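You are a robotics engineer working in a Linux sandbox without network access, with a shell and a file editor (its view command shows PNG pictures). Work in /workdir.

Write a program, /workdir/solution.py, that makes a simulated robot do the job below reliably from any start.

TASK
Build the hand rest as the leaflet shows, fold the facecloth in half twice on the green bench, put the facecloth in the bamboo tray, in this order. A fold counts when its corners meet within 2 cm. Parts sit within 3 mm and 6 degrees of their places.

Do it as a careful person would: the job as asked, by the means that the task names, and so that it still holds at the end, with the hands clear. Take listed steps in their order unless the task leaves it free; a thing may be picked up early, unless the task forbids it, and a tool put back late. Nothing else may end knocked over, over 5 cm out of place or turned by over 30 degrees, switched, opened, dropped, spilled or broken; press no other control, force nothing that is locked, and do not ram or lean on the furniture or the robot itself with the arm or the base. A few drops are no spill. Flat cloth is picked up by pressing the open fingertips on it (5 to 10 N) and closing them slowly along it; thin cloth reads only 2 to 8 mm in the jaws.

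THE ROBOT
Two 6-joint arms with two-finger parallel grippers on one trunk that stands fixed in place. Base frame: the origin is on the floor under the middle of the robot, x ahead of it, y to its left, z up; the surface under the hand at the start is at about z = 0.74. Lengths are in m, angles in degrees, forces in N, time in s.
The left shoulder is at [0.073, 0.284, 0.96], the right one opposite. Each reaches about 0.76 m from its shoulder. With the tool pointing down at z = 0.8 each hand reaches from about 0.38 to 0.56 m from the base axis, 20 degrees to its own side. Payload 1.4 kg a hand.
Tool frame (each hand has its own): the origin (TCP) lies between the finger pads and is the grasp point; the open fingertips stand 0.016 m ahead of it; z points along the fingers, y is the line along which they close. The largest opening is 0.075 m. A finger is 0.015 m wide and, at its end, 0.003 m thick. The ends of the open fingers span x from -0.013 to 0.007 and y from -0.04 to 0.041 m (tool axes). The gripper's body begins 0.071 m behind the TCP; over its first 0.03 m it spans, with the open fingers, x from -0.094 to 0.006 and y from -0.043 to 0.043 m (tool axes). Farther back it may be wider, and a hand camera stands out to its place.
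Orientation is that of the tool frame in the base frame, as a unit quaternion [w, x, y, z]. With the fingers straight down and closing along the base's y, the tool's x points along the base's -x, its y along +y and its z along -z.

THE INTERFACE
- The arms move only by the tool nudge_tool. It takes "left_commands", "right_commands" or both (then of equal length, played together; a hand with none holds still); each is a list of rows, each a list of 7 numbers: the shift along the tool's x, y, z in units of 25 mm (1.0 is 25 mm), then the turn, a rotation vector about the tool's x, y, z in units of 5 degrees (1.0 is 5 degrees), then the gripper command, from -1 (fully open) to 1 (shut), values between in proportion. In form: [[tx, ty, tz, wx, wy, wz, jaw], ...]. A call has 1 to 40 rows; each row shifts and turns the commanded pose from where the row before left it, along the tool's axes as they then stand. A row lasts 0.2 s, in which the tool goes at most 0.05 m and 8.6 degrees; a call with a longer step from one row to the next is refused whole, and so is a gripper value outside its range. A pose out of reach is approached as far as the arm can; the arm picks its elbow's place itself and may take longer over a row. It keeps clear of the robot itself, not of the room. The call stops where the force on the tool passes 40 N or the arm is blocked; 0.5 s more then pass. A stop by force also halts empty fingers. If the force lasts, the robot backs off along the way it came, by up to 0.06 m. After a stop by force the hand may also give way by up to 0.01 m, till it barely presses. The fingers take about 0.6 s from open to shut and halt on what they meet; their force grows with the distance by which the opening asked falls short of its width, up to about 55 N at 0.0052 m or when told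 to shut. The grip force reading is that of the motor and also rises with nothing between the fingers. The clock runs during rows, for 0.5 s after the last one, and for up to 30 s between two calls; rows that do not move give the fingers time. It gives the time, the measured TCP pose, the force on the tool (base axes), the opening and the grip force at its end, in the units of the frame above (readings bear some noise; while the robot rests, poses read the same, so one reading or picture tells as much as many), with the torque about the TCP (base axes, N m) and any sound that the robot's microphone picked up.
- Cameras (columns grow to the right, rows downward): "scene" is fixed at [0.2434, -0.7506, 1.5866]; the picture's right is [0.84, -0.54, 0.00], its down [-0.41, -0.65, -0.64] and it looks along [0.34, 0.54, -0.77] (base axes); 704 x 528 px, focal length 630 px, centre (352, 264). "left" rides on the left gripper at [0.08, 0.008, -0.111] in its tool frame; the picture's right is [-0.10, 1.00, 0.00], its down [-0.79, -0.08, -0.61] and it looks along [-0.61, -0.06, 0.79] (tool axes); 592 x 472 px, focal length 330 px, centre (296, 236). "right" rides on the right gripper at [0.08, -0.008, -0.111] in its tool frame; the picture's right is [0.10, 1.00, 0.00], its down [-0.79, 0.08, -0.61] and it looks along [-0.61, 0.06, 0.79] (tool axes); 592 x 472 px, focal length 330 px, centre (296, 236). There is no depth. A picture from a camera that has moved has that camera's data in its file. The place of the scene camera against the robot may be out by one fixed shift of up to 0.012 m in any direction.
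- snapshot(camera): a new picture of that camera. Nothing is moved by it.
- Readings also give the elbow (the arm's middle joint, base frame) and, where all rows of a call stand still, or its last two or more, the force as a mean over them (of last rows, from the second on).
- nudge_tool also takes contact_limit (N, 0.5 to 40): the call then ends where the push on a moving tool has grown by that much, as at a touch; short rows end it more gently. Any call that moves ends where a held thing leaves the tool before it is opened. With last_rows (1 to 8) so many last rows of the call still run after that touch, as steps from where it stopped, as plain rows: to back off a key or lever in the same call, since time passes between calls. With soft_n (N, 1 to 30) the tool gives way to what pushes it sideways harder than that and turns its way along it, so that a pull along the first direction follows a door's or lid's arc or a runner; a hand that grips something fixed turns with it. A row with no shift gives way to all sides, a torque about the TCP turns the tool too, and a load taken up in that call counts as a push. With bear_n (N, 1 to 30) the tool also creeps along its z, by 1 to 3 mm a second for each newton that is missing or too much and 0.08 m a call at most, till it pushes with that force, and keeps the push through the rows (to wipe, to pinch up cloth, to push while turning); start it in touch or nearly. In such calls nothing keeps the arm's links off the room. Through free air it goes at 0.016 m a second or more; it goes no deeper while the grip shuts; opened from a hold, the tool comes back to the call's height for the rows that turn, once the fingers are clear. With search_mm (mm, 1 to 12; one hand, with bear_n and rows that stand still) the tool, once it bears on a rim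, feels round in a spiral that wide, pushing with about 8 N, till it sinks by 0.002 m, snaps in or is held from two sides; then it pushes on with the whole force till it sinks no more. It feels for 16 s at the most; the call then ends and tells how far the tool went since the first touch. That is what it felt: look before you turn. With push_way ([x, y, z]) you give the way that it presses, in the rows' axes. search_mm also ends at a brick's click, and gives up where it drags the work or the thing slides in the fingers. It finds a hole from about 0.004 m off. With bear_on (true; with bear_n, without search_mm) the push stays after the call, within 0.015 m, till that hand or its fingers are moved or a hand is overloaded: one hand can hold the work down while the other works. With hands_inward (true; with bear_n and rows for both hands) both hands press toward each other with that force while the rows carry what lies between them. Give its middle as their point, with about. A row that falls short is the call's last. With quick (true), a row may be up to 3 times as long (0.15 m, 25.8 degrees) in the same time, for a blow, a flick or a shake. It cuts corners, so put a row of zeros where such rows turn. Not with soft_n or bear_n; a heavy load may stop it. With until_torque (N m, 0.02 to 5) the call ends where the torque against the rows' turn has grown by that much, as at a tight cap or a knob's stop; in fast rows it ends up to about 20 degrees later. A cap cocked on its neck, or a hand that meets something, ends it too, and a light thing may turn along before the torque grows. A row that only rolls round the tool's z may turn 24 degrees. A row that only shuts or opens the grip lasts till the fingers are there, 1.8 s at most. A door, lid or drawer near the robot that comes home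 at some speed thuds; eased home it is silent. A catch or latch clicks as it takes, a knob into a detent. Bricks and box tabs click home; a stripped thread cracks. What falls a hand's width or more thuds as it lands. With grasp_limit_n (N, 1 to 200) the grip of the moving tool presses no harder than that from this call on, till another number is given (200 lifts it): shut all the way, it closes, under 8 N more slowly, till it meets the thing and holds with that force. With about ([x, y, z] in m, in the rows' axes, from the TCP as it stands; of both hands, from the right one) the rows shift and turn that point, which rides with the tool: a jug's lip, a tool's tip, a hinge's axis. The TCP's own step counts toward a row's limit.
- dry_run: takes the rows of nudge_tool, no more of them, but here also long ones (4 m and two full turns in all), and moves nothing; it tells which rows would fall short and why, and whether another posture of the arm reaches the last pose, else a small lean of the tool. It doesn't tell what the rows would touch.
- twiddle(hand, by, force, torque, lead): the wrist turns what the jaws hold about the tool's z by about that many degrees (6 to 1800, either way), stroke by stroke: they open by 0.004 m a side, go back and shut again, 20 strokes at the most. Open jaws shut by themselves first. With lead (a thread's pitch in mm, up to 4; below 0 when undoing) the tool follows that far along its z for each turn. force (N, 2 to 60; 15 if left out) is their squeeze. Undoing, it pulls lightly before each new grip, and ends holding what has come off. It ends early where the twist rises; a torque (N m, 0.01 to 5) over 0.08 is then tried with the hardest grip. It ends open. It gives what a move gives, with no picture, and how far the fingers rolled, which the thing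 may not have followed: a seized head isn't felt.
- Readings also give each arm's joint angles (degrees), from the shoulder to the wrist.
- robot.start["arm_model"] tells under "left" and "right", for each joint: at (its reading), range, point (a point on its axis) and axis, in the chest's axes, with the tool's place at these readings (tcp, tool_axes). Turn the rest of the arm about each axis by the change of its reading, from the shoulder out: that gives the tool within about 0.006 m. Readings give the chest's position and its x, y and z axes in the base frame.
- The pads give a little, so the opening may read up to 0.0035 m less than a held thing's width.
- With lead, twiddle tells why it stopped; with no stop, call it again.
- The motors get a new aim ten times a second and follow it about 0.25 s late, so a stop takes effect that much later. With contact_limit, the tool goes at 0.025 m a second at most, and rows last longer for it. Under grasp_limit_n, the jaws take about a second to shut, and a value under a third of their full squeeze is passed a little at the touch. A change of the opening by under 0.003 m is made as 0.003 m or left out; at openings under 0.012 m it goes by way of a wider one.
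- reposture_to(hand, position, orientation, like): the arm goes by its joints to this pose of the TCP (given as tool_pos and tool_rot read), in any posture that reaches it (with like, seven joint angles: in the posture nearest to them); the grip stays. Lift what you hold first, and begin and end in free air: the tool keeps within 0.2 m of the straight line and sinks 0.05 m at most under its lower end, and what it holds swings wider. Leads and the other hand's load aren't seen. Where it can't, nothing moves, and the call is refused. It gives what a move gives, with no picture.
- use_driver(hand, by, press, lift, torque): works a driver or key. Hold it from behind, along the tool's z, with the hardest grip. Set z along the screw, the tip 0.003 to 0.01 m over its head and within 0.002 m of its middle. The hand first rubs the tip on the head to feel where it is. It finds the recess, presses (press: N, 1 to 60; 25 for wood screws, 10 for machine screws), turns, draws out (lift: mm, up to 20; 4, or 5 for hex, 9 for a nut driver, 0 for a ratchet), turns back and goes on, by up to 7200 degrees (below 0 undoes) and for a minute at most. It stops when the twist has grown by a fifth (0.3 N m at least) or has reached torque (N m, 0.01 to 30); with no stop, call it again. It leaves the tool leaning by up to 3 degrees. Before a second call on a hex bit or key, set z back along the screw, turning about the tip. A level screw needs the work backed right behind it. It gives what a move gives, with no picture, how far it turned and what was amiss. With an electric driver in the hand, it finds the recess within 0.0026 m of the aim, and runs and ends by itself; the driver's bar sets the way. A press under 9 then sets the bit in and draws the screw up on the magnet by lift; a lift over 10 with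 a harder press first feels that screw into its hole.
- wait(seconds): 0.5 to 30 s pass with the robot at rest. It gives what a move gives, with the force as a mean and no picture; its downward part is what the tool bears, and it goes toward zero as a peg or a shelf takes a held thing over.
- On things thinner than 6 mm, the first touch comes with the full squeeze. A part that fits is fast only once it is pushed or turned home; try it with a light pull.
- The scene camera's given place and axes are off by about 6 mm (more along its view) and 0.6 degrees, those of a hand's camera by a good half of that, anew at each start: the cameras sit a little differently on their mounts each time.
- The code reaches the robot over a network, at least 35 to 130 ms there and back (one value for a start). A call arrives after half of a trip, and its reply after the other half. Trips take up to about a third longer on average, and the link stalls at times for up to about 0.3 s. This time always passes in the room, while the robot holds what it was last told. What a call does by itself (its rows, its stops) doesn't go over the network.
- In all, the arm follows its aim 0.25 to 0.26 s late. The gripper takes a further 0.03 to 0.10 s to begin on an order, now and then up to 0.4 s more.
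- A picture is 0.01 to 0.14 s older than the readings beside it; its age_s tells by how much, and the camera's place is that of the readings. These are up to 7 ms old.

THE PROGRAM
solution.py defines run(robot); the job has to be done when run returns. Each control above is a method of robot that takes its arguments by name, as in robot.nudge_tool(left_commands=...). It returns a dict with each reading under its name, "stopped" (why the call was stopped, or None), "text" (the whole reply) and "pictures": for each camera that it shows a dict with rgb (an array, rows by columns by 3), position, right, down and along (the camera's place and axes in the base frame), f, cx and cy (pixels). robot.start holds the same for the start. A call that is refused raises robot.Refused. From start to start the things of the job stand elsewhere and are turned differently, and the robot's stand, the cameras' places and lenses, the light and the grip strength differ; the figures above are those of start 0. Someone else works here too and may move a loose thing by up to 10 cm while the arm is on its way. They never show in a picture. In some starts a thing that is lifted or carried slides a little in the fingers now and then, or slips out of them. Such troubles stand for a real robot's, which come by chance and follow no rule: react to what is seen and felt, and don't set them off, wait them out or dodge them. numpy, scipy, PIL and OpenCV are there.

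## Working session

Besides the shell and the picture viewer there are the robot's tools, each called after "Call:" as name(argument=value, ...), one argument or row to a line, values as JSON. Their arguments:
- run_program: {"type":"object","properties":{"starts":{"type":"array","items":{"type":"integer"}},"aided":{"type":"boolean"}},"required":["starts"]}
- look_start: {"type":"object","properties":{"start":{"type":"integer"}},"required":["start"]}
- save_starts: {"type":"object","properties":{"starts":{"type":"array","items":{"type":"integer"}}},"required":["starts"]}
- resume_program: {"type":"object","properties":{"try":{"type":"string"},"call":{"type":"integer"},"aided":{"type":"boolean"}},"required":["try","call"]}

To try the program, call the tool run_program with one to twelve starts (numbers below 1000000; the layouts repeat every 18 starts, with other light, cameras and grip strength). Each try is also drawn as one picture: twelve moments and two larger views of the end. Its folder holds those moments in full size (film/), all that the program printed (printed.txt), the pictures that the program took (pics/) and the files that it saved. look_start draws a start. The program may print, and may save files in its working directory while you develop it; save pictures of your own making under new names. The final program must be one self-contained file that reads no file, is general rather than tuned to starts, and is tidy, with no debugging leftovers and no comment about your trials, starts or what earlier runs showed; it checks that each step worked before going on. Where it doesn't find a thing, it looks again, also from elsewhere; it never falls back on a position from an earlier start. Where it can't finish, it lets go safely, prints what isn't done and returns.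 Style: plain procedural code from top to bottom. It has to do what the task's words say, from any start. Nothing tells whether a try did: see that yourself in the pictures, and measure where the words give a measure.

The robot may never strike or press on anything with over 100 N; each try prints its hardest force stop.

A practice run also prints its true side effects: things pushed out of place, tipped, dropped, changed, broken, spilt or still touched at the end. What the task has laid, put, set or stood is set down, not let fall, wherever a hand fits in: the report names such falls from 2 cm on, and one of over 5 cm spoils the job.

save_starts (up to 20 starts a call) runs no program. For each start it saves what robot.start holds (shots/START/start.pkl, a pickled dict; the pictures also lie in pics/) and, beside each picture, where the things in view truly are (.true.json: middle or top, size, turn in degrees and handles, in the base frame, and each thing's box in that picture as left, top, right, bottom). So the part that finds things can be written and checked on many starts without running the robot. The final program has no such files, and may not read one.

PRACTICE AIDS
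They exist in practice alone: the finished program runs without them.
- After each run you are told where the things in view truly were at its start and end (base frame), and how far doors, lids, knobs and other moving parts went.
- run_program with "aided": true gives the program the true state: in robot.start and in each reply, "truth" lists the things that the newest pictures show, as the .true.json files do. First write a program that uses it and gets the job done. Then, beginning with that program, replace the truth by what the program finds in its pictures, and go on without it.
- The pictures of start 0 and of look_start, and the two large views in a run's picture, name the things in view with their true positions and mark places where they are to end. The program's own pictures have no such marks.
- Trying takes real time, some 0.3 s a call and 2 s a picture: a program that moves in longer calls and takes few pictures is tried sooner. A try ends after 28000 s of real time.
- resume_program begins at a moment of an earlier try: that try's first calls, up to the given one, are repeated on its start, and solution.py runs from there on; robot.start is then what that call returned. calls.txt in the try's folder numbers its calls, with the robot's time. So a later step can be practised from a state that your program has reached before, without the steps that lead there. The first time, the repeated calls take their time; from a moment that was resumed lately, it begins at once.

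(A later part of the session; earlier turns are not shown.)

```bash
cd /workdir && sed -n 1,300p src/i_handle.py
```

```text
# ---------------------------------------------------------------- handling the cloth

SIDE = 0.298
STIFFNESS = np.array([80.0, 80.0, 80.0, 10.0, 10.0, 10.0])
QUARTERS = np.array([[-1, -1, 0], [1, -1, 0], [1, 1, 0], [-1, 1, 0]]) / 2
INSET = 0.022
# How to pinch: the fingers' opening, the inner one's depth beyond the usual, the tool's tilt and pitch, the fingertips' height and push,
# the share of the opening by which the hand goes inward while it closes, and the bounds of an opening that shows a good hold.
PINCH = dict(width=0.04, deeper=-0.003, tilt=7, pitch=0, above=0.0, force=7, draw=0.3, least=0.001, most=0.02)
BOTH_LAYERS = dict(PINCH, width=0.046, deeper=0.006, tilt=12, draw=0.45, least=0.0029)
ALL_LAYERS = dict(PINCH, width=0.068, deeper=0.023, tilt=13, draw=0.55, least=0.006, sink=0.9, force=8)
TOP_LAYER, LAYER = dict(PINCH, deeper=0.008, tilt=0), 0.005
# How far on and how high a corner goes while the cloth that hangs from it is laid out.
TRAIL = ((-0.02, 0.385), (0.05, 0.35), (0.11, 0.305), (0.19, 0.225), (0.26, 0.135), (0.35, 0.02))
SIDES = dict(left=(1, 3), right=(-1, 0))
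# The way each tool faces when it peels a corner, so that its wrist can then turn the corner over.
FACING = dict(left=way(0), right=way(90))


def tips(T):
    return apply(T, [0, 0, TIP])


def leaning(hand, p, heading, pitch=0.0, roll=0.0):
    """The fingertips at p, the tool leaning outward as little as the arm needs."""
    outward = heading_of(p - S["arm"][hand]["base"])
    upright = down_pose(p, outward + np.clip(wrap(heading - outward), -105, 105), pitch, roll)[:3, :3]
    best = (-np.inf, None)
    for lean in [*range(0, 61, 2), *range(-2, -21, -2)]:
        R = turn(way(outward - 90), lean) @ upright
        T = frame(R, p - TIP * R[:, 2])
        best = min(best, (slack(hand, T), T), key=lambda option: -option[0])
        if best[0] >= 6:
            break
    return best[1]


def bother(hand, p, *attitude):
    """Cost of having the fingertips at p: a tool that has to lean (at the bench it may not), little reach or little room left."""
    T = leaning(hand, p, *attitude) if p[2] > BENCH_Z else down_pose(p, *attitude) @ frame(np.eye(3), -TIP * UP)
    lean = np.degrees(np.linalg.norm(offset(T, down_pose(p, *attitude))[3:]))
    lacks = 0.035 - gap_to(apply(T, OPEN_GRIPPER), *rest_box()), 0.014 - room_for(shifted(T, 0.017 * UP), 0.046)
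    return lean ** 2 / 30 + 10 * max(0, 6 + 2 * (p[2] <= BENCH_Z) - slack(hand, T)) + 3000 * np.maximum(lacks, 0).sum()


def strain(hand, points):
    """How awkward it is for a hand to have its fingertips at these places."""
    r, z = np.linalg.norm((np.asarray(points) - S["arm"][hand]["base"])[..., :2], axis=-1), np.asarray(points)[..., 2] - BENCH_Z
    lean = np.maximum(r - 0.47 + 2 * z * z, 0) * 215 * (1 - z)
    return lean ** 2 / 30 + 3000 * np.maximum(0.26 - r, 0) + 3000 * np.maximum(0.23 - np.asarray(points)[..., 0], 0)


def beyond(points, T, size):
    """How far these places lie outside the footprint of a box."""
    return (np.abs(apply(inverse(T), points)[..., :2]) - np.array(size[:2]) / 2).max(-1)


def crowding(points):
    """Cost of cloth at these places (the last but one axis) for lying off the free bench or near other things."""
    at = cells(points)
    inside = sample(cv2.distanceTransform(S["free"], cv2.DIST_L2, 3) * MAP_STEP, at, nearest=True)
    lacks = [0.025 - inside, 0.035 - sample(S["distance"], at), 0.035 - beyond(points, tray(), TRAY_SIZE),
             0.08 - beyond(points, seat_pose(BRIDGE), SIZE["bridge"])]
    return 5000 * np.maximum(lacks, 0).max(-1).sum(0) + 60 * (inside == 0).sum(-1)


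def squares():
    """Corners of many places for the spread cloth (near right, far right, far left, near left) and the cost of each."""
    xs, ys, yaws = (a.ravel() for a in np.meshgrid(np.arange(0.3, 0.56, 0.01), np.arange(-0.2, 0.5, 0.01), np.arange(-45, 6, 5)))
    turns = Rotation.from_rotvec(np.outer(np.radians(yaws), UP)).as_matrix()
    corners = np.einsum("nij,kj->nki", turns, SIDE * QUARTERS) + np.column_stack([xs, ys, 0 * xs + CLOTH_Z])[:, None]
    cost = crowding(np.concatenate([corners + s * (np.roll(corners, 1, 1) - corners) for s in (0, 0.25, 0.5, 0.75)], 1))
    cost += 2000 * np.maximum(0.26 - corners[:, :, 0], 0).sum(1) + 2 * strain("right", corners[:, 0]) + 2 * np.maximum(yaws, 0)
    return corners, cost + strain("right", corners[:, :2]).sum(1) + strain("left", corners[:, 2:]).sum(1)


def four_corners(cloth):
    """The outline's outermost points along the two crossed lines on which it is longest, counterclockwise."""
    reach = cloth["outline"] @ np.array([way(heading) for heading in range(0, 360, 2)]).T
    first = reach.max(0).reshape(4, -1).sum(0).argmax()
    return cloth["outline"][reach.argmax(0)[first::45]]


def room_for(T, width):
    """How far the gripper at T keeps from the bench and all that stands on it."""
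    at = apply(T, gripper_points(width))
    return min(clearance(at, obstacles()), (sample(S["distance"], cells(at)) + 0.2 * (at[:, 2] - BENCH_Z)).min() - 0.025)


def plan_pinch(hand, corner, inward, swing, leeway=10, grip=PINCH, beside=None, toward=None):
    """Cost and pose of the best way to set one fingertip on the cloth's corner and the other, lower one outside it on the bench.
    swing: degrees between the way inward and that of the closing; beside: the other hand's pose; toward: a side for the tool to face."""
    spot = corner + (0.026 + 0.005 * abs(swing) / 45) * inward + grip["deeper"] * way(heading_of(inward) + swing)
    tilt, plans = np.radians(grip["tilt"]), []
    for off in (d for d in range(-leeway, leeway + 1, 10) if abs(swing + d) < 56):
        closing = heading_of(inward) + swing + off
        p = np.array([*spot[:2], BENCH_Z + grip["above"]]) + grip["width"] / 2 * (np.sin(tilt) * UP - np.cos(tilt) * way(closing))
        for heading in (closing + 90, closing - 90):
            for pitch in range(-25, 41, 5) if toward is None or way(heading) @ toward > 0 else ():
                R = turn(way(closing - 90), grip["tilt"]) @ down_pose(p, heading, pitch)[:3, :3]
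                T = frame(R, p - TIP * R[:, 2])
                reach = min(slack(hand, T), *[slack(hand, shifted(T, v)) + 3 for v in (0.06 * UP, grip["draw"] * grip["width"] * way(closing))])
                plans.append((off * off / 60 + abs(pitch - grip["pitch"]) + 15 * max(0, 8 - reach) + 0.03 * abs(joints(hand, T)[0][5]), T))
    best = (np.inf, None)
    for cost, T in sorted(plans, key=lambda plan: plan[0]):
        if cost < best[0]:
            room = room_for(shifted(T, 0.017 * UP), grip["width"] + 0.01)
            if beside is not None:
                room = min(room, *[apart({hand: shifted(T, lift * UP), other(hand): beside}) + 0.002 for lift in (0, 0.03, 0.07)])
            best = min(best, (cost + 1e4 * max(0, 0.012 - room), T), key=lambda plan: plan[0])
    return best


def apart(poses):
    """The gap between the two arms."""
    clouds = []
    for hand, T in poses.items():
        links, axes = joint_axes(hand, T)
        parts = ((apply(T, gripper_points(0.045)), 0.01), (walk(links[2:5], 0.03)[0], 0.05), (walk(links[1:3], 0.03)[0], 0.07),
                 (links[4] - np.outer([0.025, 0.05], axes[4]), 0.06))
        clouds.append(np.vstack([np.column_stack([points, np.full(len(points), radius)]) for points, radius in parts]))
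    a, b = clouds
    return (np.linalg.norm(a[:, None, :3] - b[:, :3], axis=2) - a[:, None, 3] - b[:, 3]).min()


def hover(hand, T):
    """Go above a pinch and look."""
    above = leaning(hand, tips(T) + 0.07 * UP, heading_of(-T[:3, 0]))
    travel(hand, shifted(T, 0.07 * UP) if slack(hand, shifted(T, 0.07 * UP)) > 0 else above, width=MAX_OPENING, speed=0.25)
    return look(hand)


def outermost(view, p, inward, reach=0.05, margin=0.0):
    """The cloth's outermost point near p in this picture; None if the cloth does not end there, or within margin of what is hidden."""
    cloth = cloth_in(chart(view))
    if not cloth:
        return None
    off = cloth["outline"] - p
    best = cloth["outline"][(off @ inward + 0.25 * np.linalg.norm(off, axis=1) + 9 * (np.linalg.norm(off, axis=1) > reach)).argmin()]
    cut_off = (np.linalg.norm(cloth["hidden"] - best, axis=1) < margin).any()
    return best if np.linalg.norm(best - p) < reach - 0.005 and not cut_off else None


def pressing(hand, force):
    """The command under which the soft arm's fingertips exert this force on top of what they do, without moving."""
    points, axes = joint_axes(hand, pose(hand))
    torques = (np.cross(tips(pose(hand)) - points, force) * axes).sum(1)
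    return bent(hand, S["aim"][hand], torques / STIFFNESS)


def push(hand):
    return S["now"][hand + "_contact_force"][2]


def touch(hand, T):
    """Come down on T till the fingertips bear lightly; gives the command under which they would just not, or None if they do not get there."""
    for height in (0.025, 0.012, 0.010):
        if height > 0.01 or np.linalg.norm((tips(here(hand)) - tips(T))[:2]) > 0.002:
            correct(hand, shifted(T, height * UP))
    if np.linalg.norm(tips(here(hand)) - tips(T)) > 0.03:
        return None
    free, sag = push(hand), inverse(pose(hand)) @ S["aim"][hand]
    for step in ((tips(here(hand)) - tips(T))[2] + 0.002, 0.005, 0.005, 0.006, 0.006, 0.006):
        before = pose(hand)[2, 3]
        move(hand, shifted(S["aim"][hand], -step * UP), speed=0.04)
        if push(hand) > max(free, 0) + 1.5 and before - pose(hand)[2, 3] < step - 0.0025:
            break
    return pose(hand) @ sag


def close_in_place(hand, closing, grip):
    """Close the fingers by stages, so that the inner one stays where it pins the layers and only the outer one slides."""
    def inner(width):
        return tips(pose(hand)) + width / 2 * pose(hand)[:3, 1] * np.sign(pose(hand)[:3, 1] @ closing)
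    widths, spot = np.linspace(grip["width"], 0.013, 8), inner(grip["width"])
    lead = pressing(hand, closing * [1, 1, 0])
    for before, width in zip(widths, widths[1:]):
        goal = shifted(lead, (spot - inner(width)) * [1, 1, 0] - grip["sink"] * (before - width) * closing[2] * UP)
        play({hand: [blend(S["aim"][hand], goal, 0.7), goal]}, {hand: [(before + width) / 2, width]})
        lead = S["aim"][hand]
        log('   stage', round(1000 * width), mm(inner(width) - spot), S['now'][hand + '_contact_force'], opening(hand), round(np.degrees(np.arcsin(abs(pose(hand)[2, 1]))), 1))  #dev
        if S.get('staged') and round(1000 * width) in S['staged']: cshow('stage')  #dev


def pinch(hand, T, inward, grip):
    """Press the open fingertips on the cloth, close them slowly and lift a little; True if the cloth is held.
    Meanwhile the hand goes inward and sinks, so that the outer finger slides along the bench."""
    closing, width, force = T[:3, 1] * np.sign(T[:3, 1] @ inward), grip["width"], grip["force"]
    slide = width * (grip["draw"] * closing * [1, 1, 0] - 0.3 * closing[2] * UP)
    S["jaw"][hand] = width
    unloaded = touch(hand, T)
    if unloaded is None:
        return False
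    log('  touched', hand, mm(tips(here(hand)) - tips(T)), round(push(hand), 1))  #dev
    S.setdefault('touch', {})[hand] = (here(hand), grip, force, S['truth'], inward)  #dev
    light, touched, lacking = S["aim"][hand], pose(hand), force - push(hand)
    if lacking > 0:
        move(hand, pressing(hand, -max(lacking, 1.5) * UP), speed=0.04)
    elif lacking < -2:
        light = blend(unloaded, light, force / push(hand))
        move(hand, light, speed=0.04)
    if "sink" in grip:
        close_in_place(hand, closing, grip)
    else:
        stages = np.linspace(0, 1, 8)[1:]
        play({hand: [shifted(S["aim"][hand], s * slide) for s in stages]}, {hand: width * (1 - stages)})
    set_jaws(hand, 0.0)
    log('  shut', hand, mm(tips(here(hand)) - tips(T)), S['now'][hand + '_contact_force'], opening(hand))  #dev
    if opening(hand) > grip["most"]:
        move(hand, shifted(light, pose(hand)[:3, 3] - touched[:3, 3]), speed=0.05)
        return False
    if opening(hand) < 0.003 and grip["tilt"] < 11 and not grip["above"]:
        feel_bench(hand, BENCH_Z + 0.001)
    eased = shifted(light, pose(hand)[:3, 3] - touched[:3, 3])
    move(hand, eased, shifted(eased, 0.01 * UP), speed=0.05)
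    return opening(hand) > grip["least"]


def holds_cloth(hand):
    return opening(hand) > 0.001


def escape(hand, path):
    """How far each of these commands has to give way, aside or upward, to keep the gripper off the hand rest, and which way."""
    clouds, (B, size) = [apply(true_pose(hand, T), gripper_points(0.05)) for T in path], rest_box()
    tip = apply(inverse(B), tips(path[np.argmin([gap_to(cloud, B, size) for cloud in clouds])]))
    aside = B[:3, :3] @ unit((tip - np.clip(tip, -np.array(size) / 2, np.array(size) / 2)) * [1, 1, 0])
    return min((([next((d for d in np.arange(0, 0.15, 0.003) if gap_to(cloud + d * v, B, size) > 0.014), 0.15) for cloud in clouds], v)
                for v in (aside, UP)), key=lambda option: max(option[0]))


def glide(legs, speed, widths=None):
    """Move the hands through their commanded poses, giving way wherever a gripper would come near the hand rest."""
    paths = route(legs, speed)
    for hand, path in paths.items():
        needs, away = escape(hand, path)
        if max(needs): log('  STEERED', hand, mm([max(needs), needs[-1]]), away.round(1))  #dev
        rows = np.arange(len(path))
        shifts = np.minimum((needs - 0.008 * np.abs(rows - rows[:, None])).max(1), 0.008 * (rows + 1))
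        paths[hand] = [shifted(T, d * away) for T, d in zip(path, shifts)]
    return play(paths, widths and {hand: np.linspace(*widths[hand], len(path)) for hand, path in paths.items()})


def let_go(hands, onward=(0, 0, 0), sweep_by=0.015, width=0.04):
    """Open the fingers and lift them off the cloth; onward: the way in which the held edge is to fall."""
    if not hands:
        return
    aims = {hand: true_pose(hand, S["aim"][hand]) for hand in hands}
    aside = {hand: T[:3, 1] * np.sign(T[:3, 1] @ onward) for hand, T in aims.items()}

    def moved(hand, more=0.0):
        shift = width / 2 * aside[hand] * [1, 1, np.sign(aside[hand][2])] + more
        return reading_for(hand, within_reach(hand, shifted(aims[hand], shift)))
    glide({hand: [moved(hand)] for hand in hands}, 0.04, {hand: np.maximum([0.012, width], S["jaw"][hand]) for hand in hands})
    cshow('opened')  #dev
    glide({hand: [moved(hand, sweep_by * np.array(onward) + z * UP) for z in (0.02, 0.065)] for hand in hands}, 0.07)
    for hand in hands:
        rise(hand, aims[hand][2, 3] + 0.04 - here(hand)[2, 3])


def make_room(poses):
    """The commands for these poses, with two tools tilted away from each other about their fingertips as far as the arms need."""
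    best = {hand: reading_for(hand, T) for hand, T in poses.items()}
    if len(poses) < 2:
        return best
    across = np.cross(UP, tips(poses["left"]) - tips(poses["right"]))
    for tilt, axis in ((tilt, axis) for tilt in range(3, 25, 3) for axis in (across, way(180))):
        if apart(best) > 0.006:
            break
        turns = {hand: turn(axis, SIDES[hand][0] * tilt) for hand in HANDS}
        tilted = {hand: frame(turns[hand], tips(T) - turns[hand] @ tips(T)) @ T for hand, T in poses.items()}
        best = max(best, {hand: reading_for(hand, T if slack(hand, T) > 2 else poses[hand]) for hand, T in tilted.items()}, key=apart)
    if tilt > 3: log('  room', tilt, round(1000 * apart(best)))  #dev
    return best


def stand(hand, p, *attitude):
    """The pose for a stop on the way, moved off the hand rest if need be."""
    T = leaning(hand, p, *attitude)
    (need,), away = escape(hand, [reading_for(hand, T)])
    if need: log('  MOVED', hand, mm([need]), away.round(1))  #dev
    return leaning(hand, p + need * away, *attitude) if need else T


def carry(paths, speed=0.1):
    """Take the fingertips of each hand through its places, each with the tool's attitude; True if all went well.
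    A place that an arm does not reach is left out."""
    stages = [make_room({hand: stand(hand, *stop) for hand, stop in zip(paths, stops)}) for stops in zip(*paths.values())]
    while stages:
        reply = glide({hand: [stage[hand] for stage in stages] for hand in paths}, speed)
        gaps = [sum(np.linalg.norm(tips(stage[hand]) - tips(pose(hand))) for hand in paths) for stage in stages]
        stages = stages[np.argmin(gaps) + 1:] if reply["short"] and all(map(holds_cloth, paths)) else []
    arrived = all(np.linalg.norm(tips(here(hand)) - path[-1][0]) < 0.04 for hand, path in paths.items())
    return arrived and not reply["stopped"] and all(map(holds_cloth, paths))


def set_down(hands):
    """Lower what is held to the bench, drawing it away from the bench's near edge, and let it go."""
```

```bash
cd /workdir && sed -n 300,600p src/i_handle.py
```

```text
    """Lower what is held to the bench, drawing it away from the bench's near edge, and let it go."""
    for _ in range(2):
        places = {hand: tips(here(hand)) for hand in hands}
        height = max([p[2] - CLOTH_Z for hand, p in places.items() if holds_cloth(hand)], default=0)
        if height > 0.03:
            ahead = np.clip(0.5 - max(p[0] for p in places.values()), 0, 0.8 * height)
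            carry({hand: [(np.array([p[0] + s * ahead, p[1], CLOTH_Z + z]), facing(hand)) for s, z in ((0.4, 0.8 * height), (1, 0.02))]
                   for hand, p in places.items()})
    let_go(hands)


def facing(hand):
    """The heading of a hand's tool, were it stood upright."""
    R = here(hand)[:3, :3]
    return heading_of(-Rotation.align_vectors([-UP], [R[:, 2]])[0].as_matrix() @ R[:, 0])


def target_for(corners, inertia=1500):
    """The square to spread the cloth on, as a place for each of its corners; inertia weighs the way there."""
    places, cost = squares()
    ways = np.array([((places - np.roll(corners, -k, 0)) ** 2).sum((1, 2)) for k in range(4)])
    total = cost + inertia * ways.min(0)
    for _ in range(12):
        best = total.argmin()
        if plan_pair(places[best])[0] < 50:
            break
        total += 15 * (np.linalg.norm(places - places[best], axis=2).max(1) < 0.035)
    log('target', places[best].mean(0)[:2], 'cost', round(cost[best]), 'of', round(cost.min()))  #dev
    return np.roll(places[best], ways[:, best].argmin(), 0)


def seize(hand, corner, inward, swings, leeway=10, grip=PINCH, beside=None, toward=None):
    """Find a corner of the cloth from above and pinch it, trying each swing in turn.
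    Gives by how much this hand saw it off the given place, or None if it holds nothing."""
    off = np.zeros(3)
    for swing, (harder, steeper) in zip(swings, ((0, 0), (2, 3), (2, -2))):
        tried = dict(grip, force=grip["force"] + harder, tilt=grip["tilt"] + steeper)

        def plan():
            return plan_pinch(hand, corner + off, inward, swing, leeway, tried, None if beside is None else shifted(beside, off), toward)
        cost, T = plan()
        seen = outermost(hover(hand, T), corner + off, inward) if cost < 200 else None
        log('  seize', hand, round(cost), None if seen is None else mm(seen - corner)[:2])  #dev
        if seen is None:
            break
        T, off = shifted(T, seen - corner - off), seen - corner
        if room_for(shifted(T, 0.017 * UP), grip["width"]) < 0.008 or slack(hand, T) < 3:
            cost, T = plan()
            log('  replanned', round(cost))  #dev
        if cost < 130:
            if pinch(hand, T, way(heading_of(inward) + swing), tried):
                return off
            let_go([hand], -inward, 0.0)
    return None


def stroke(hand, start, end, layers=1):
    """Fingertip places and headings along a straight stroke over the bench."""
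    points = [(start + s * (end - start)) * [1, 1, 0] + (BENCH_Z + LAYER * layers - 0.002) * UP for s in np.linspace(0, 1, 5)]
    return [(p, heading_of(p - S["arm"][hand]["base"])) for p in points]


def stroke_cost(hand, start, end):
    return sum(bother(hand, *stop) for stop in stroke(hand, start, end)[::2])


def pull(hand, start, end, layers=1):
    """Set the shut fingertips on the cloth and slide it along the bench."""
    park(other(hand))
    poses = [leaning(hand, *stop) for stop in stroke(hand, start, end, layers)]
    travel(hand, leaning(hand, tips(poses[0]) + 0.07 * UP, heading_of(-poses[0][:3, 0])), width=0.0, speed=0.25)
    if touch(hand, poses[0]) is not None:
        press = (S["aim"][hand] - reading_for(hand, poses[0]))[2, 3] - 0.002
        glide({hand: [shifted(reading_for(hand, T), press * UP) for T in poses]}, 0.07)
        log('  pulled', hand, mm(press * UP)[2], mm(tips(here(hand)) - end), S['now'][hand + '_contact_force'])  #dev
    rise(hand, 0.05)


def spot_on(cloth, corner, margin=0.018):
    """The place nearest to a corner that lies well on the cloth."""
    spots = places(np.argwhere(cv2.erode(cloth["mask"], disc(margin)))[:, ::-1])
    return spots[np.linalg.norm(spots - corner, axis=1).argmin()] if len(spots) else cloth["middle"]


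def dragged(cloth, start, shift):
    """How the cloth moves as a whole when it is drawn along at one place."""
    T = np.eye(4)
    for _ in range(5):
        p, arm = apply(T, start), T[:3, :3] @ (start - cloth["middle"])
        R = turn(UP, np.degrees(np.cross(arm, shift / 5)[2] / (arm @ arm + cloth["area"] / 6)))
        T = frame(R, p + shift / 5 - R @ p) @ T
    return T


def shove(cloth, fault, layers=1):
    """Draw the cloth along by its leading edge so that fault, a cost of the way it moves, gets least; gives where it then lies."""
    plans, rim = [], cloth["outline"][::len(cloth["outline"]) // 16]
    for outward in range(0, 360, 30):
        start = spot_on(cloth, cloth["middle"] + 0.3 * way(outward), 0.018 + 0.004 * layers)
        for shift in (length * way(outward + swing) for length in (0.04, 0.08, 0.13) for swing in (-75, -50, -25, 0, 25, 50, 75)):
            T = dragged(cloth, start, shift)
            plans.append((fault(T) + 100 * np.linalg.norm(shift), T, start, start + shift))
    best = (np.inf,)
    for cost, T, start, end in sorted(plans, key=lambda plan: plan[0])[:60]:
        cost += crowding(apply(T, rim)) / 2 if cost < best[0] else 0
        for hand in HANDS if cost < best[0] else ():
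            best = min(best, (cost + stroke_cost(hand, start, end) / 8, T, hand, start, end), key=lambda plan: plan[0])
    log('shove', round(fault(np.eye(4))), '->', round(fault(best[1])), round(best[0]), best[2], best[3][:2].round(2), best[4][:2].round(2))  #dev
    pull(*best[2:], layers)
    return apply(best[1], cloth["middle"])


def axes_of(corners):
    """The directions ahead and to the left along the sides of a four-cornered piece."""
    ahead, left = corners[1] + corners[2] - corners[0] - corners[3], corners[2] + corners[3] - corners[0] - corners[1]
    ahead = unit(unit(ahead) + np.cross(unit(left), UP))
    return ahead, np.cross(UP, ahead)


def in_order(corners, ahead=-20):
    """The corners as near right, far right, far left and near left."""
    return max((np.roll(corners, k, 0) for k in range(4)), key=lambda c: axes_of(c)[0] @ way(ahead))


def plan_pair(corners):
    """Cost of pinching the two near corners from the front, and the right hand's pose for it."""
    ahead, left = axes_of(corners)
    guess = leaning("right", corners[0] + INSET * left, heading_of(left), 20)
    first, T = plan_pinch("left", corners[3], unit(ahead - left), 45, beside=guess, toward=left)
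    second, T = plan_pinch("right", corners[0], unit(ahead + left), -45, beside=T)
    log('pair', round(first), round(second), 'yaw', round(heading_of(ahead)))  #dev
    return first + second, T


def seize_pair(corners, swings, beside, **options):
    """Pinch both near corners; gives by how much each hand saw its own off its place, or None with both hands empty.
    beside: where the second hand is going to be; options: how each hand is to pinch, in the order of the hands."""
    ahead, left = axes_of(corners)
    offs = {}
    park(list(options)[1])
    for hand in options:
        side, near = SIDES[hand]
        off = seize(hand, corners[near], unit(ahead - side * left), side * np.array(swings), beside=beside, **options[hand])
        if off is None:
            return let_go(list(offs), -ahead, 0.0)
        offs[hand], beside = off, shifted(here(hand), -off)
    return offs


def twist(hand, inward, goal):
    """The turn of a hand that brings the finger that stood inward on the cloth to the side of goal."""
    closing = here(hand)[:3, 1]
    return wrap(heading_of(goal) - heading_of(closing * np.sign(closing @ inward)))


def lay_out(square, width, twists, offs):
    """Lift the cloth by the two held corners till it hangs free, and lay it out on the square."""
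    ahead, left = axes_of(square)
    rise, lay = {}, {}
    for hand, (side, _) in SIDES.items():
        start, heading, middle = tips(here(hand)), facing(hand), square.mean(0) + side * width / 2 * left + offs.get(hand, 0) / 2
        outward = heading_of(middle - S["arm"][hand]["base"])
        turned = np.clip(wrap(heading - outward) + twists[hand], -110, 110) - wrap(heading - outward)
        pitch = -10 * side * way(heading + turned) @ left
        top = middle - 0.185 * ahead + 0.305 * UP
        rise[hand] = [(start + (top - start) * [s ** 2, s ** 2, s], heading + s * turned, pitch) for s in np.linspace(0, 1, 7)[1:]]
        lay[hand] = [(middle + s * ahead + z * UP, heading + turned, pitch)
                     for s, z in ((-0.165, 0.28), (-0.115, 0.255), (-0.07, 0.225), (-0.01, 0.165), (0.045, 0.105), (0.1, 0.045), (0.135, 0.008))]
        log('  turn', hand, round(heading), round(turned))  #dev
    if carry(rise, 0.12) or any(map(holds_cloth, HANDS)) and tips(here("left"))[2] > CLOTH_Z + 0.15:
        cshow('hung')  #dev
        if carry(lay, 0.1):
            return let_go(HANDS, ahead)
    set_down(HANDS)


def hang_and_lay(corners):
    """Pinch the cloth's near corners and lay it out anew; gives where it then lies."""
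    (ahead, left), square = axes_of(corners), in_order(target_for(corners, 0))
    offs = seize_pair(corners, (45, 0, -45), plan_pair(corners)[1], left={}, right={})
    if not offs:
        return corners.mean(0)
    cshow('gripped')  #dev
    width = min(np.linalg.norm(corners[0] - corners[3]) + 0.01, SIDE) - 2 * INSET - 0.004
    lay_out(square, width, {hand: twist(hand, ahead - side * left, axes_of(square)[0]) for hand, (side, _) in SIDES.items()}, offs)
    return square.mean(0)


def is_flat(cloth, corners):
    """Whether the cloth is spread, with both of its near corners free."""
    size, near = np.sqrt(cloth["area"]), corners[[0, 3]]
    log('shape', mm(np.linalg.norm(corners - np.roll(corners, 1, 0), axis=1)[:3]), mm(np.linalg.norm(near - cloth["middle"], axis=1)), 'area', round(size * 1000))  #dev
    return size > SIDE - 0.009 and np.linalg.norm(near[0] - near[1]) > size - 0.012 and np.linalg.norm(near - cloth["middle"], axis=1).min() > 0.2


def stretch(cloth, corners):
    """Draw the corner that most needs it outward; gives where the cloth then lies."""
    goals, plans = target_for(corners), []
    for corner, goal, weight in zip(corners, goals, (1, 0.3, 0.3, 1)):
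        inward, start = unit(cloth["middle"] - corner), spot_on(cloth, corner)
        need = weight * ((corner - goal) @ inward + 0.5 * np.linalg.norm(goal - corner))
        for hand in HANDS:
            cost = stroke_cost(hand, start, start + goal - corner) / 8000 + 0.01 * (hand != nearest_hand(cloth["middle"]))
            plans.append((cost - need, hand, start, start + goal - corner))
    log('pull', [round(1000 * p[0]) for p in plans], *[np.round(x[:2], 2) for x in min(plans, key=lambda plan: plan[0])[2:]])  #dev
    pull(*min(plans, key=lambda plan: plan[0])[1:])
    return (cloth["middle"] + goals.mean(0)) / 2


def present(cloth, corners):
    """Move the cloth as a whole so that a long side of it lies where both hands can take it; gives where it then lies."""
    square, sides = in_order(target_for(corners, 0)), []
    goal, along = (square[0] + square[3]) / 2 + 0.02 * axes_of(square)[0], heading_of(square[0] - square[3])
    for turned in (np.roll(corners, k, 0) for k in range(4)):
        middle, side = (turned[0] + turned[3]) / 2, turned[0] - turned[3]
        there = (turned - middle) @ turn(UP, along - heading_of(side)).T + goal
        sides.append((min(plan_pair(there)[0], 200) - 1000 * min(np.linalg.norm(side), 0.26), middle, side))

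    def fault(T):
        return min(cost + 700 * np.linalg.norm(apply(T, middle) - goal) + abs(wrap(heading_of(T[:3, :3] @ side) - along)) for cost, middle, side in sides)
    return shove(cloth, fault)


def peel(hand, corner, inward, layers, beside=None):
    """Pinch only the top layer at a corner of the folded cloth, trying anew where the hold is too thick; True if something is held."""
    top = dict(TOP_LAYER, above=LAYER * layers, most=0.0044)
    grips = [top, dict(top, deeper=0.022, force=5), dict(top, width=0.03, force=4), dict(top, most=0.02)] if layers > 1 else [PINCH] * 2
    for grip in grips:
        held = seize(hand, corner, inward, (0,), 40, grip, beside, FACING[hand]) is not None
        log('PEEL', hand, layers, grips.index(grip), held, opening(hand)); cshow('peeled')  #dev
        if held:
            break
    return held


def shake_out(hand, cloth):
    """Hang the cloth by the top layer of a corner, so that it falls open, and lay it out; gives where it then lies."""
    corners = in_order(four_corners(cloth))
    corner = corners[SIDES[hand][1]]
    park(other(hand))
    log('SHAKE')  #dev
    if not peel(hand, corner, unit(cloth["middle"] - corner), 2):
        return cloth["middle"]
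    square = in_order(target_for(corners, 0))
    start, near = tips(here(hand)), square[SIDES[hand][1]]
    onward = unit(square.mean(0) - near)
    path = [start + [0, 0, 0.1], (start + near) / 2 + 0.3 * UP] + [near + s * onward + z * UP for s, z in TRAIL]
    if carry({hand: [(p, facing(hand)) for p in path]}, 0.13):
        let_go([hand], onward)
    else:
        set_down([hand])
    return square.mean(0)


def reopen(cloth, layers):
    """Take the two uppermost corners of the strip or the packet, one in each hand, and lay the cloth out; gives where it then lies."""
    corners = box_of(cloth)
    (ahead, left), square = axes_of(corners), in_order(target_for(corners, 0))
    corner, face, aside = (corners[0], 1, 0.2 * left) if layers == 2 else (corners[1], -1, 0.14 * left - 0.11 * ahead)
    inward = unit(left + face * ahead)
    park("right")
    log('REOPEN', layers)  #dev
    if not peel("left", corner, inward, layers):
        return cloth["middle"]
    start, twists = tips(here("left")), dict(left=twist("left", inward, left) + 90 * face)
    path = [(start + s * aside + z * UP, facing("left")) for s, z in ((0.05, 0.04), (0.4, 0.09), (1, 0.08))]
    if carry({"left": path}) and peel("right", corner, inward, layers - 1, here("left")):
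        lay_out(square, SIDE - 2 * INSET - 0.015, dict(twists, right=twist("right", inward, face * ahead)), {})
        return square.mean(0)
    set_down(["left"])
    return cloth["middle"]


def peeling_cost(corners):
    ahead, left = axes_of(corners)
    return max(plan_pinch(hand, corners[1], unit(left - ahead), 0, 30, dict(TOP_LAYER, above=4 * LAYER), None, FACING[hand])[0] for hand in HANDS)


def fetch(cloth, cost_of, bearable):
    """Slide the packet till the cost of working on it, which goes by its corners, is bearable; gives the cloth."""
    shifts = [np.array([x, y, 0]) for x in (0, -0.04, -0.08, -0.12) for y in (-0.12, -0.08, -0.04, 0, 0.04)]
    for _ in range(3):
        corners = box_of(cloth)
        now = cost_of(corners)
        log('  fetch', round(now))  #dev
        if now < bearable:
            break
        costs = [cost_of(corners + shift) + crowding(corners + shift) + 80 * np.linalg.norm(shift) for shift in shifts]
        if min(costs) > now - 4:
            break
        goals = corners + shifts[np.argmin(costs)]
        cloth = survey(shove(cloth, lambda T: 2000 * np.linalg.norm(apply(T, corners) - goals, axis=1).mean(), 4))
        cshow('fetched')  #dev
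    return cloth
```

```bash
cd /workdir && cat exp/s15.py exp/m8.py exp/t30.py; cat src/h_cloth.py
```

```text
# per stow: offsets of the layers in the packet's own frame before and after
exec(open('/workdir/dev.py').read())
import re
def offs(E,o,h): return ' '.join('(%3d %3d)'%tuple((turn(UP,-h)@e)[:2]) for e in (E[o]-E[o[0]])[1:])+' s%d'%np.linalg.norm((E-np.roll(E,1,0))[:,:2],axis=1).max()
for d in sorted(sum([glob.glob(f'/workdir/runs/{r}_start*') for r in sys.argv[1].split(',')],[])):
    o=None; out=[]; yaw=0
    T=[ (load(f)) for f in sorted(glob.glob(d+'/snap_*scene*')) if re.search('(folded|fetched|stowed)',f)]
    info=[l for l in open(d+'/log.txt')]
    for r in T:
        c=[q for q in r['truth'] if q['name']=='facecloth']
        if not c: continue
        c=c[0]; E=np.array(c['own_corners'])*1000; t=r['now']['t']
        if r['tag']=='folded':
            if np.ptp(E[:,:2],axis=0).max()>70: continue
            o=np.argsort(E[:,2]); o=o if abs(o[0]-o[2])==2 else o[[0,1,3,2]]
        if o is None: continue
        C=np.array(c['corners']); sides=[heading_of(a-b) for a,b in zip(C,np.roll(C,1,0))]
        m=np.degrees(np.angle(np.exp(4j*np.radians(sides)).mean()))/4
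        dg=heading_of(E.mean(0)/1000-np.array(c['centre']))+45; h=dg+wrap(m-dg,90)
        near=[l for l in info if abs(float(re.match(r'\[ *([\d.]+)',l)[1] if l[0]=='[' else 0)-t)<1.5]
        fit=[re.sub(r'[\[\]]|\. |\s+',' ',l[15:]).split() for l in near if 'FIT 2' in l]
        s='  %-7s@%4d %s h%d'%(r['tag'],t,offs(E,o,h),h)
        if r['tag']=='stowed':
            prev=[l for l in info if l[0]=='[' and float(l[1:7])<t]
            s+=' o%s'%[l.split()[-1] for l in prev if ' shut ' in l][-1]+' '+[l[11:].strip() for l in prev if ' seize ' in l][-1][6:]+' '+''.join([l.split()[-2] for l in prev[-25:] if 'UNDER' in l][-1:])+' '+''.join(re.sub(r'\s+',' ',l[12:]) for l in near if 'OUT' in l)
            s+=' CUT'*sum('cut short' in l for l in prev[-25:])
        out.append(s+(' FIT '+' '.join(x.split('.')[0] for x in fit[0][:4]) if fit else ''))
    print(d.split('start')[-1]); print('\n'.join(out))
# one line per step of the cloth work
import re,glob,sys
for d in sorted(sum([glob.glob(f'/workdir/runs/{r}_start*') for r in sys.argv[1].split(',')],[])):
    if len(sys.argv)>2 and d.split('start')[-1] not in sys.argv[2].split(','): continue
    out=[]; act=''
    for l in open(d+'/log.txt'):
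        m=re.match(r'\[ *([\d.]+)\] +(\S+) ?(.*)',l)
        if not m: continue
        t,k,rest=float(m[1]),m[2],m[3]
        if k=='pull': act='p'
        elif k=='shove': act+='s'
        elif k=='REOPEN': act+='R'+rest
        elif k=='SHAKE': act+='K'
        elif k=='turn': act=act if act[-1:] in ('H',')') and act else act+'H'
        elif k=='strip': act='F1'
        elif k=='drag': act='F2'
        elif k=='PEEL': w=rest.split(); act+='(%s%.1f)'%('' if w[3]=='True' else '!',1000*float(w[4]))
        elif k in('hanging','turned'): act+='>%.1f)'%(1000*float(rest))
        elif k=='cut': act+='*'
        elif k=='FAILED': out.append('X '+rest[:14])
        elif k=='TRUTH' and rest.split()[0] in('state','folded','undone','stowed','end'):
            o=rest.split()[2]; s=sorted(eval(re.search(r'sides (\[.*?\])',rest)[1]))
            if act or not out: out.append('%s%s%s'%(act+':' if act else '','%d'%(100*float(o)) if o!='None' else '?','[%d,%d]'%((s[0],s[1]) if act.startswith('F1') else (s[2],s[3])) if act[:1]=='F' else '')+('@%d'%t if act[:1] in'FKT' or 'R' in act else ''))
            act=''
    print(d.split('start')[-1],' '.join(out))

def layers(tag):
    snap('scene', tag); c = cloth()
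    if not c: return log('L', tag, 'unseen')
    E = np.array(c['own_corners']) * 1000
    if 'order' not in S:
        order = np.argsort(E[:, 2])
        S['order'] = order if abs(order[0] - order[2]) == 2 else order[[0, 1, 3, 2]]
    s = np.linalg.norm((E - np.roll(E, 1, 0))[:, :2], axis=1).max(); E = E[S['order']]
    log('L %-8s' % tag, ' '.join('(%3d %3d %3d)' % tuple(e) for e in E - [*E[0, :2], 740]), 'sides %d' % s, E[0, :2].round(), 'o%.1f' % (1000 * opening('right')))
    return s

def run(robot):
    S['pending'] = robot; S['now'] = robot.start
    P = next_params()
    globals()['cshow'] = lambda *a: None
    hand = 'right'; corners = box_of(S['cloth']); ahead, left = axes_of(corners); mid = corners.mean(0)
    G = dict(ALL_LAYERS, **P.get('grip', {}))
    layers('start')
    move('left', shifted(S['aim']['left'], [0.05, 0.2, -0.03]), speed=0.25)
    global HOLD
    HOLD = P.get('hold', 0.036); swing = P.get('swing', 0); inward = way(heading_of(left) + swing); toward = way(heading_of(ahead) + swing)
    hold = find_hold(hover(hand, plan_hold(hand, corners)[1]), frame(turn(UP, heading_of(ahead)), corners[1]))
    cost, T = plan_pinch(hand, hold, inward, 0, 0, G, toward=toward)
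    pitch = np.degrees(np.arcsin(T[:3, 2] @ toward)); h = heading_of(toward); r = 15
    log('P pitch', round(pitch), round(cost), hold, r)
    if cost > 200 or not pinch(hand, T, inward, G): return
    layers('pinched'); snap(hand, 'pinched')
    start = tips(here(hand)); back = unit(corners[3] - start * [1, 1, 0] - CLOTH_Z * UP); end = start + np.array([-0.01, 0.01, 0])
    top = end + 0.17 * back + 0.2 * UP
    carry({hand: [(start + (top - start) * [s ** 1.5, s ** 1.5, s], h, pitch, r) for s in (0.2, 0.5, 0.75, 1)]}, 0.1)
    layers('hang')
    carry({hand: [(end + s * back + (z - 0.014) * UP, h, pitch, r) for s, z in STOW_PATH]}, 0.07)
    layers('laid'); snap(hand, 'held')
    let_go([hand], -back, 0.0)
    move(hand, shifted(S['aim'][hand], 0.03 * UP))
    layers('tried')


# ---------------------------------------------------------------- seeing the cloth and the free bench

CLOTH_Z = BENCH_Z + 0.004
MAP_LOW, MAP_HIGH, MAP_STEP = np.array([-0.05, -0.55]), np.array([0.95, 0.95]), 0.0025
UNSEEN, OTHER, GREEN, PINK = range(4)


def colours(view):
    """Each pixel's class: the bench's green, the cloth's pink or something else."""
    red, yellow, _ = np.moveaxis(tints(view["smooth"]), -1, 0)
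    full = view["smooth"] > 258
    green = (red < -0.05) & (yellow - red > np.where(full[..., 1], 0.05, 0.21))
    pink = np.minimum(red, red - 1.6 * yellow) > np.where(full[..., 0], 0.02, 0.14)
    classes = np.select([pink, green], [PINK, GREEN], OTHER).astype(np.uint8)
    paint_boxes(classes, view, part_boxes(), OTHER)
    return classes * view["free"]


def chart(view, z=CLOTH_Z):
    """The picture's classes laid out on the bench."""
    _, pixels, seen = top_view(view, z, MAP_LOW, MAP_HIGH, MAP_STEP)
    return sample(colours(view), pixels, nearest=True) * seen


def scene_chart():
    """A chart by the fixed camera, of which only the bench and the cloth count, since the arms hide much from it."""
    classes = chart(view_of(S["robot"].snapshot(camera="scene")["pictures"]["scene"]))
    return classes * (classes > OTHER)


def cells(points):
    """The chart's column and row for places on the bench."""
    return ((np.asarray(points)[..., :2] - MAP_LOW) / MAP_STEP)[..., ::-1]


def places(columns_rows, z=CLOTH_Z):
    xy = MAP_LOW + MAP_STEP * np.asarray(columns_rows, float)[..., ::-1]
    return np.concatenate([xy, np.full_like(xy[..., :1], z)], -1)


def disc(radius):
    return cv2.getStructuringElement(cv2.MORPH_ELLIPSE, (2 * int(round(radius / MAP_STEP)) + 1,) * 2)


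def cloth_in(classes):
    """The cloth in a chart: its cells, outline, area and middle, and the places where it runs out of sight."""
    pink = cv2.morphologyEx((classes == PINK).astype(np.uint8), cv2.MORPH_CLOSE, disc(0.0025))
    contours = cv2.findContours(pink, cv2.RETR_EXTERNAL, cv2.CHAIN_APPROX_NONE)[0]
    contour = max(contours, key=cv2.contourArea, default=None)
    if contour is None or cv2.contourArea(contour) * MAP_STEP ** 2 < 0.003:
        return None
    mask = cv2.drawContours(np.zeros_like(pink), [contour], 0, 1, -1)
    outline = places(contour[:, 0])
    hidden = sample(cv2.dilate((classes == UNSEEN).astype(np.uint8), disc(0.005)), contour[:, 0], nearest=True) > 0
    return dict(mask=mask, outline=outline, area=mask.sum() * MAP_STEP ** 2, hidden=outline[hidden], plain=~hidden,
                middle=places(np.argwhere(mask).mean(0)[::-1]))


def lookout(hand, target, avoid=None):
    """A high pose from which the camera sees the bench round target as steeply and as freely as may be."""
    base, options = S["arm"][hand]["base"], []
    for swing in range(-90, 91, 30):
        for pitch in range(-30, 31, 10):
            for roll in range(-30, 31, 10):
                R = down_pose([0, 0, 0], heading_of(target - base) + swing, pitch, roll)
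                ray = apply(R @ S["mount"][hand], unit([0, -0.27, 1])) - (R @ S["mount"][hand])[:3, 3]
                for distance in (0.55, 0.48):
                    T = shifted(R, target - distance * ray - (R @ S["mount"][hand])[:3, 3])
                    cost = np.degrees(np.arccos(-ray[2])) + 150 * (0.55 - distance) + 0.05 * abs(swing)
                    cost += 20 * max(0, 6 - slack(hand, T)) + 500 * max(0, 0.2 - T[0, 3])
                    if avoid is not None:
                        cost += max(0, 60 - np.degrees(np.linalg.norm(offset(avoid, T)[3:])))
                    options.append((cost, T))
    return min(options, key=lambda option: option[0])[1]


def meet_tray(hand):
    """Calibrate the second hand on the tray, as far as it gets a good view of it."""
    for T in (vantage(hand, tray()[:3, 3], 0.40), lookout(hand, tray()[:3, 3]), vantage(hand, tray()[:3, 3], 0.46, 25)):
        travel(hand, T, width=MAX_OPENING, speed=0.25)
        view = look(hand)
        fit = see_tray(view, part_boxes(), need=0.8, tries=80)
        log('meet', hand, round(fit['share'], 2), fit['count'])  #dev
        note_bench(chart(view))
        if fit["good"]:
            return note_bamboo(view)


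def nearest_hand(p):
    return min(HANDS, key=lambda hand: np.linalg.norm(p - S["arm"][hand]["base"]))


def survey(target=None):
    """Look from above, and elsewhere if need be, till the whole cloth is seen; gives the cloth."""
    spots = [np.array([x, y, CLOTH_Z]) for x, y in ((0.45, 0.2), (0.3, 0.55), (0.45, -0.15), (0.6, 0.45), (0.3, -0.5))]
    classes, T, cloth, hand, asked = None, None, None, None, False
    for k in range(7):
        if target is None:
            guess = None if asked else cloth_in(scene_chart())
            target, classes, asked = guess["middle"] if guess else spots[k % len(spots)], None, True
        if classes is None and (hand is None or hand != nearest_hand(target)):
            hand = nearest_hand(target)
            park(other(hand))
        T = lookout(hand, target, T)
        travel(hand, T, width=MAX_OPENING, speed=0.25)
        early = cloth_in(chart(look(hand)))  #dev
        take(S["robot"].wait(seconds=0.5))
        view = look(hand)
        late = cloth_in(chart(view)); early and late and np.linalg.norm(early['middle'] - late['middle']) > 0.005 and log('  SWAY', mm(late['middle'] - early['middle']))  #dev
        see_tray(view, part_boxes(), need=0.8)
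        new = chart(view)
        note_bench(new)
        if np.median(view["rgb"].max(2)[view["free"] > 0]) > 240:
            note_bench(scene_chart())
        cloth = cloth_in(new)
        classes = new if classes is None or (cloth and not len(cloth["hidden"])) else np.where(classes == UNSEEN, new, classes)
        cloth = cloth_in(classes)
        log('  survey', hand, cloth and (round(float(cloth['area']), 4), len(cloth['hidden']), cloth['middle'][:2]))  #dev
        if cloth and len(cloth["hidden"]) < 4:
            break
        target = cloth and (cloth["middle"] + cloth["hidden"].mean(0)) / 2
    if not cloth:
        raise Unfinished("the facecloth was not found")
    S["cloth"] = cloth
    return cloth


def note_bench(classes):
    """Add a chart to what is known of the bench, and find what stands on it besides the tray."""
    S["bench"] = np.maximum(S["bench"], np.minimum(classes, GREEN))
    free = cv2.morphologyEx((S["bench"] == GREEN).astype(np.uint8), cv2.MORPH_CLOSE, disc(0.008))
    S["free"] = cv2.morphologyEx(free, cv2.MORPH_OPEN, disc(0.012))
    rest = np.zeros_like(free)
    if S["free"].any():
        cv2.fillConvexPoly(rest, cv2.convexHull(cv2.findNonZero(S["free"])), 1)
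    S["free"] = cv2.morphologyEx(S["free"] | rest & (S["bench"] == UNSEEN), cv2.MORPH_CLOSE, disc(0.008))
    corners = apply(tray(), ring(np.add(TRAY_SIZE[:2], 0.09), 0.02, 0)[0])
    cv2.fillConvexPoly(rest, np.round(cells(corners)).astype(np.int32), 0)
    rest[:int(cells([0.3, 0])[1])] = 0
    rest = cv2.morphologyEx(rest * (S["bench"] == OTHER) * (1 - free), cv2.MORPH_OPEN, disc(0.015))
    S["distance"] = cv2.distanceTransform(1 - rest, cv2.DIST_L2, 3) * MAP_STEP


def border(cloth, F, heading, first, last):
    """The straight border of the cloth toward a heading in the frame F, between two places along it:
    how far out it passes F's origin and by how many degrees it is turned; None if too little of it is seen."""
    outline = apply(inverse(F @ frame(turn(UP, heading), 0)), cloth["outline"])
    slices = [np.flatnonzero(np.abs(outline[:, 1] - y) < 0.002) for y in np.arange(first, last, 0.005)]
    edge = np.array([outline[k] for k in (ks[outline[ks, 0].argmax()] for ks in slices if len(ks)) if cloth["plain"][k]])
    if len(edge) < 6:
        return None
    slope, out = theilslopes(edge[:, 0], edge[:, 1], method="joint")[:2]
    return out, -np.degrees(np.arctan(slope))
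```

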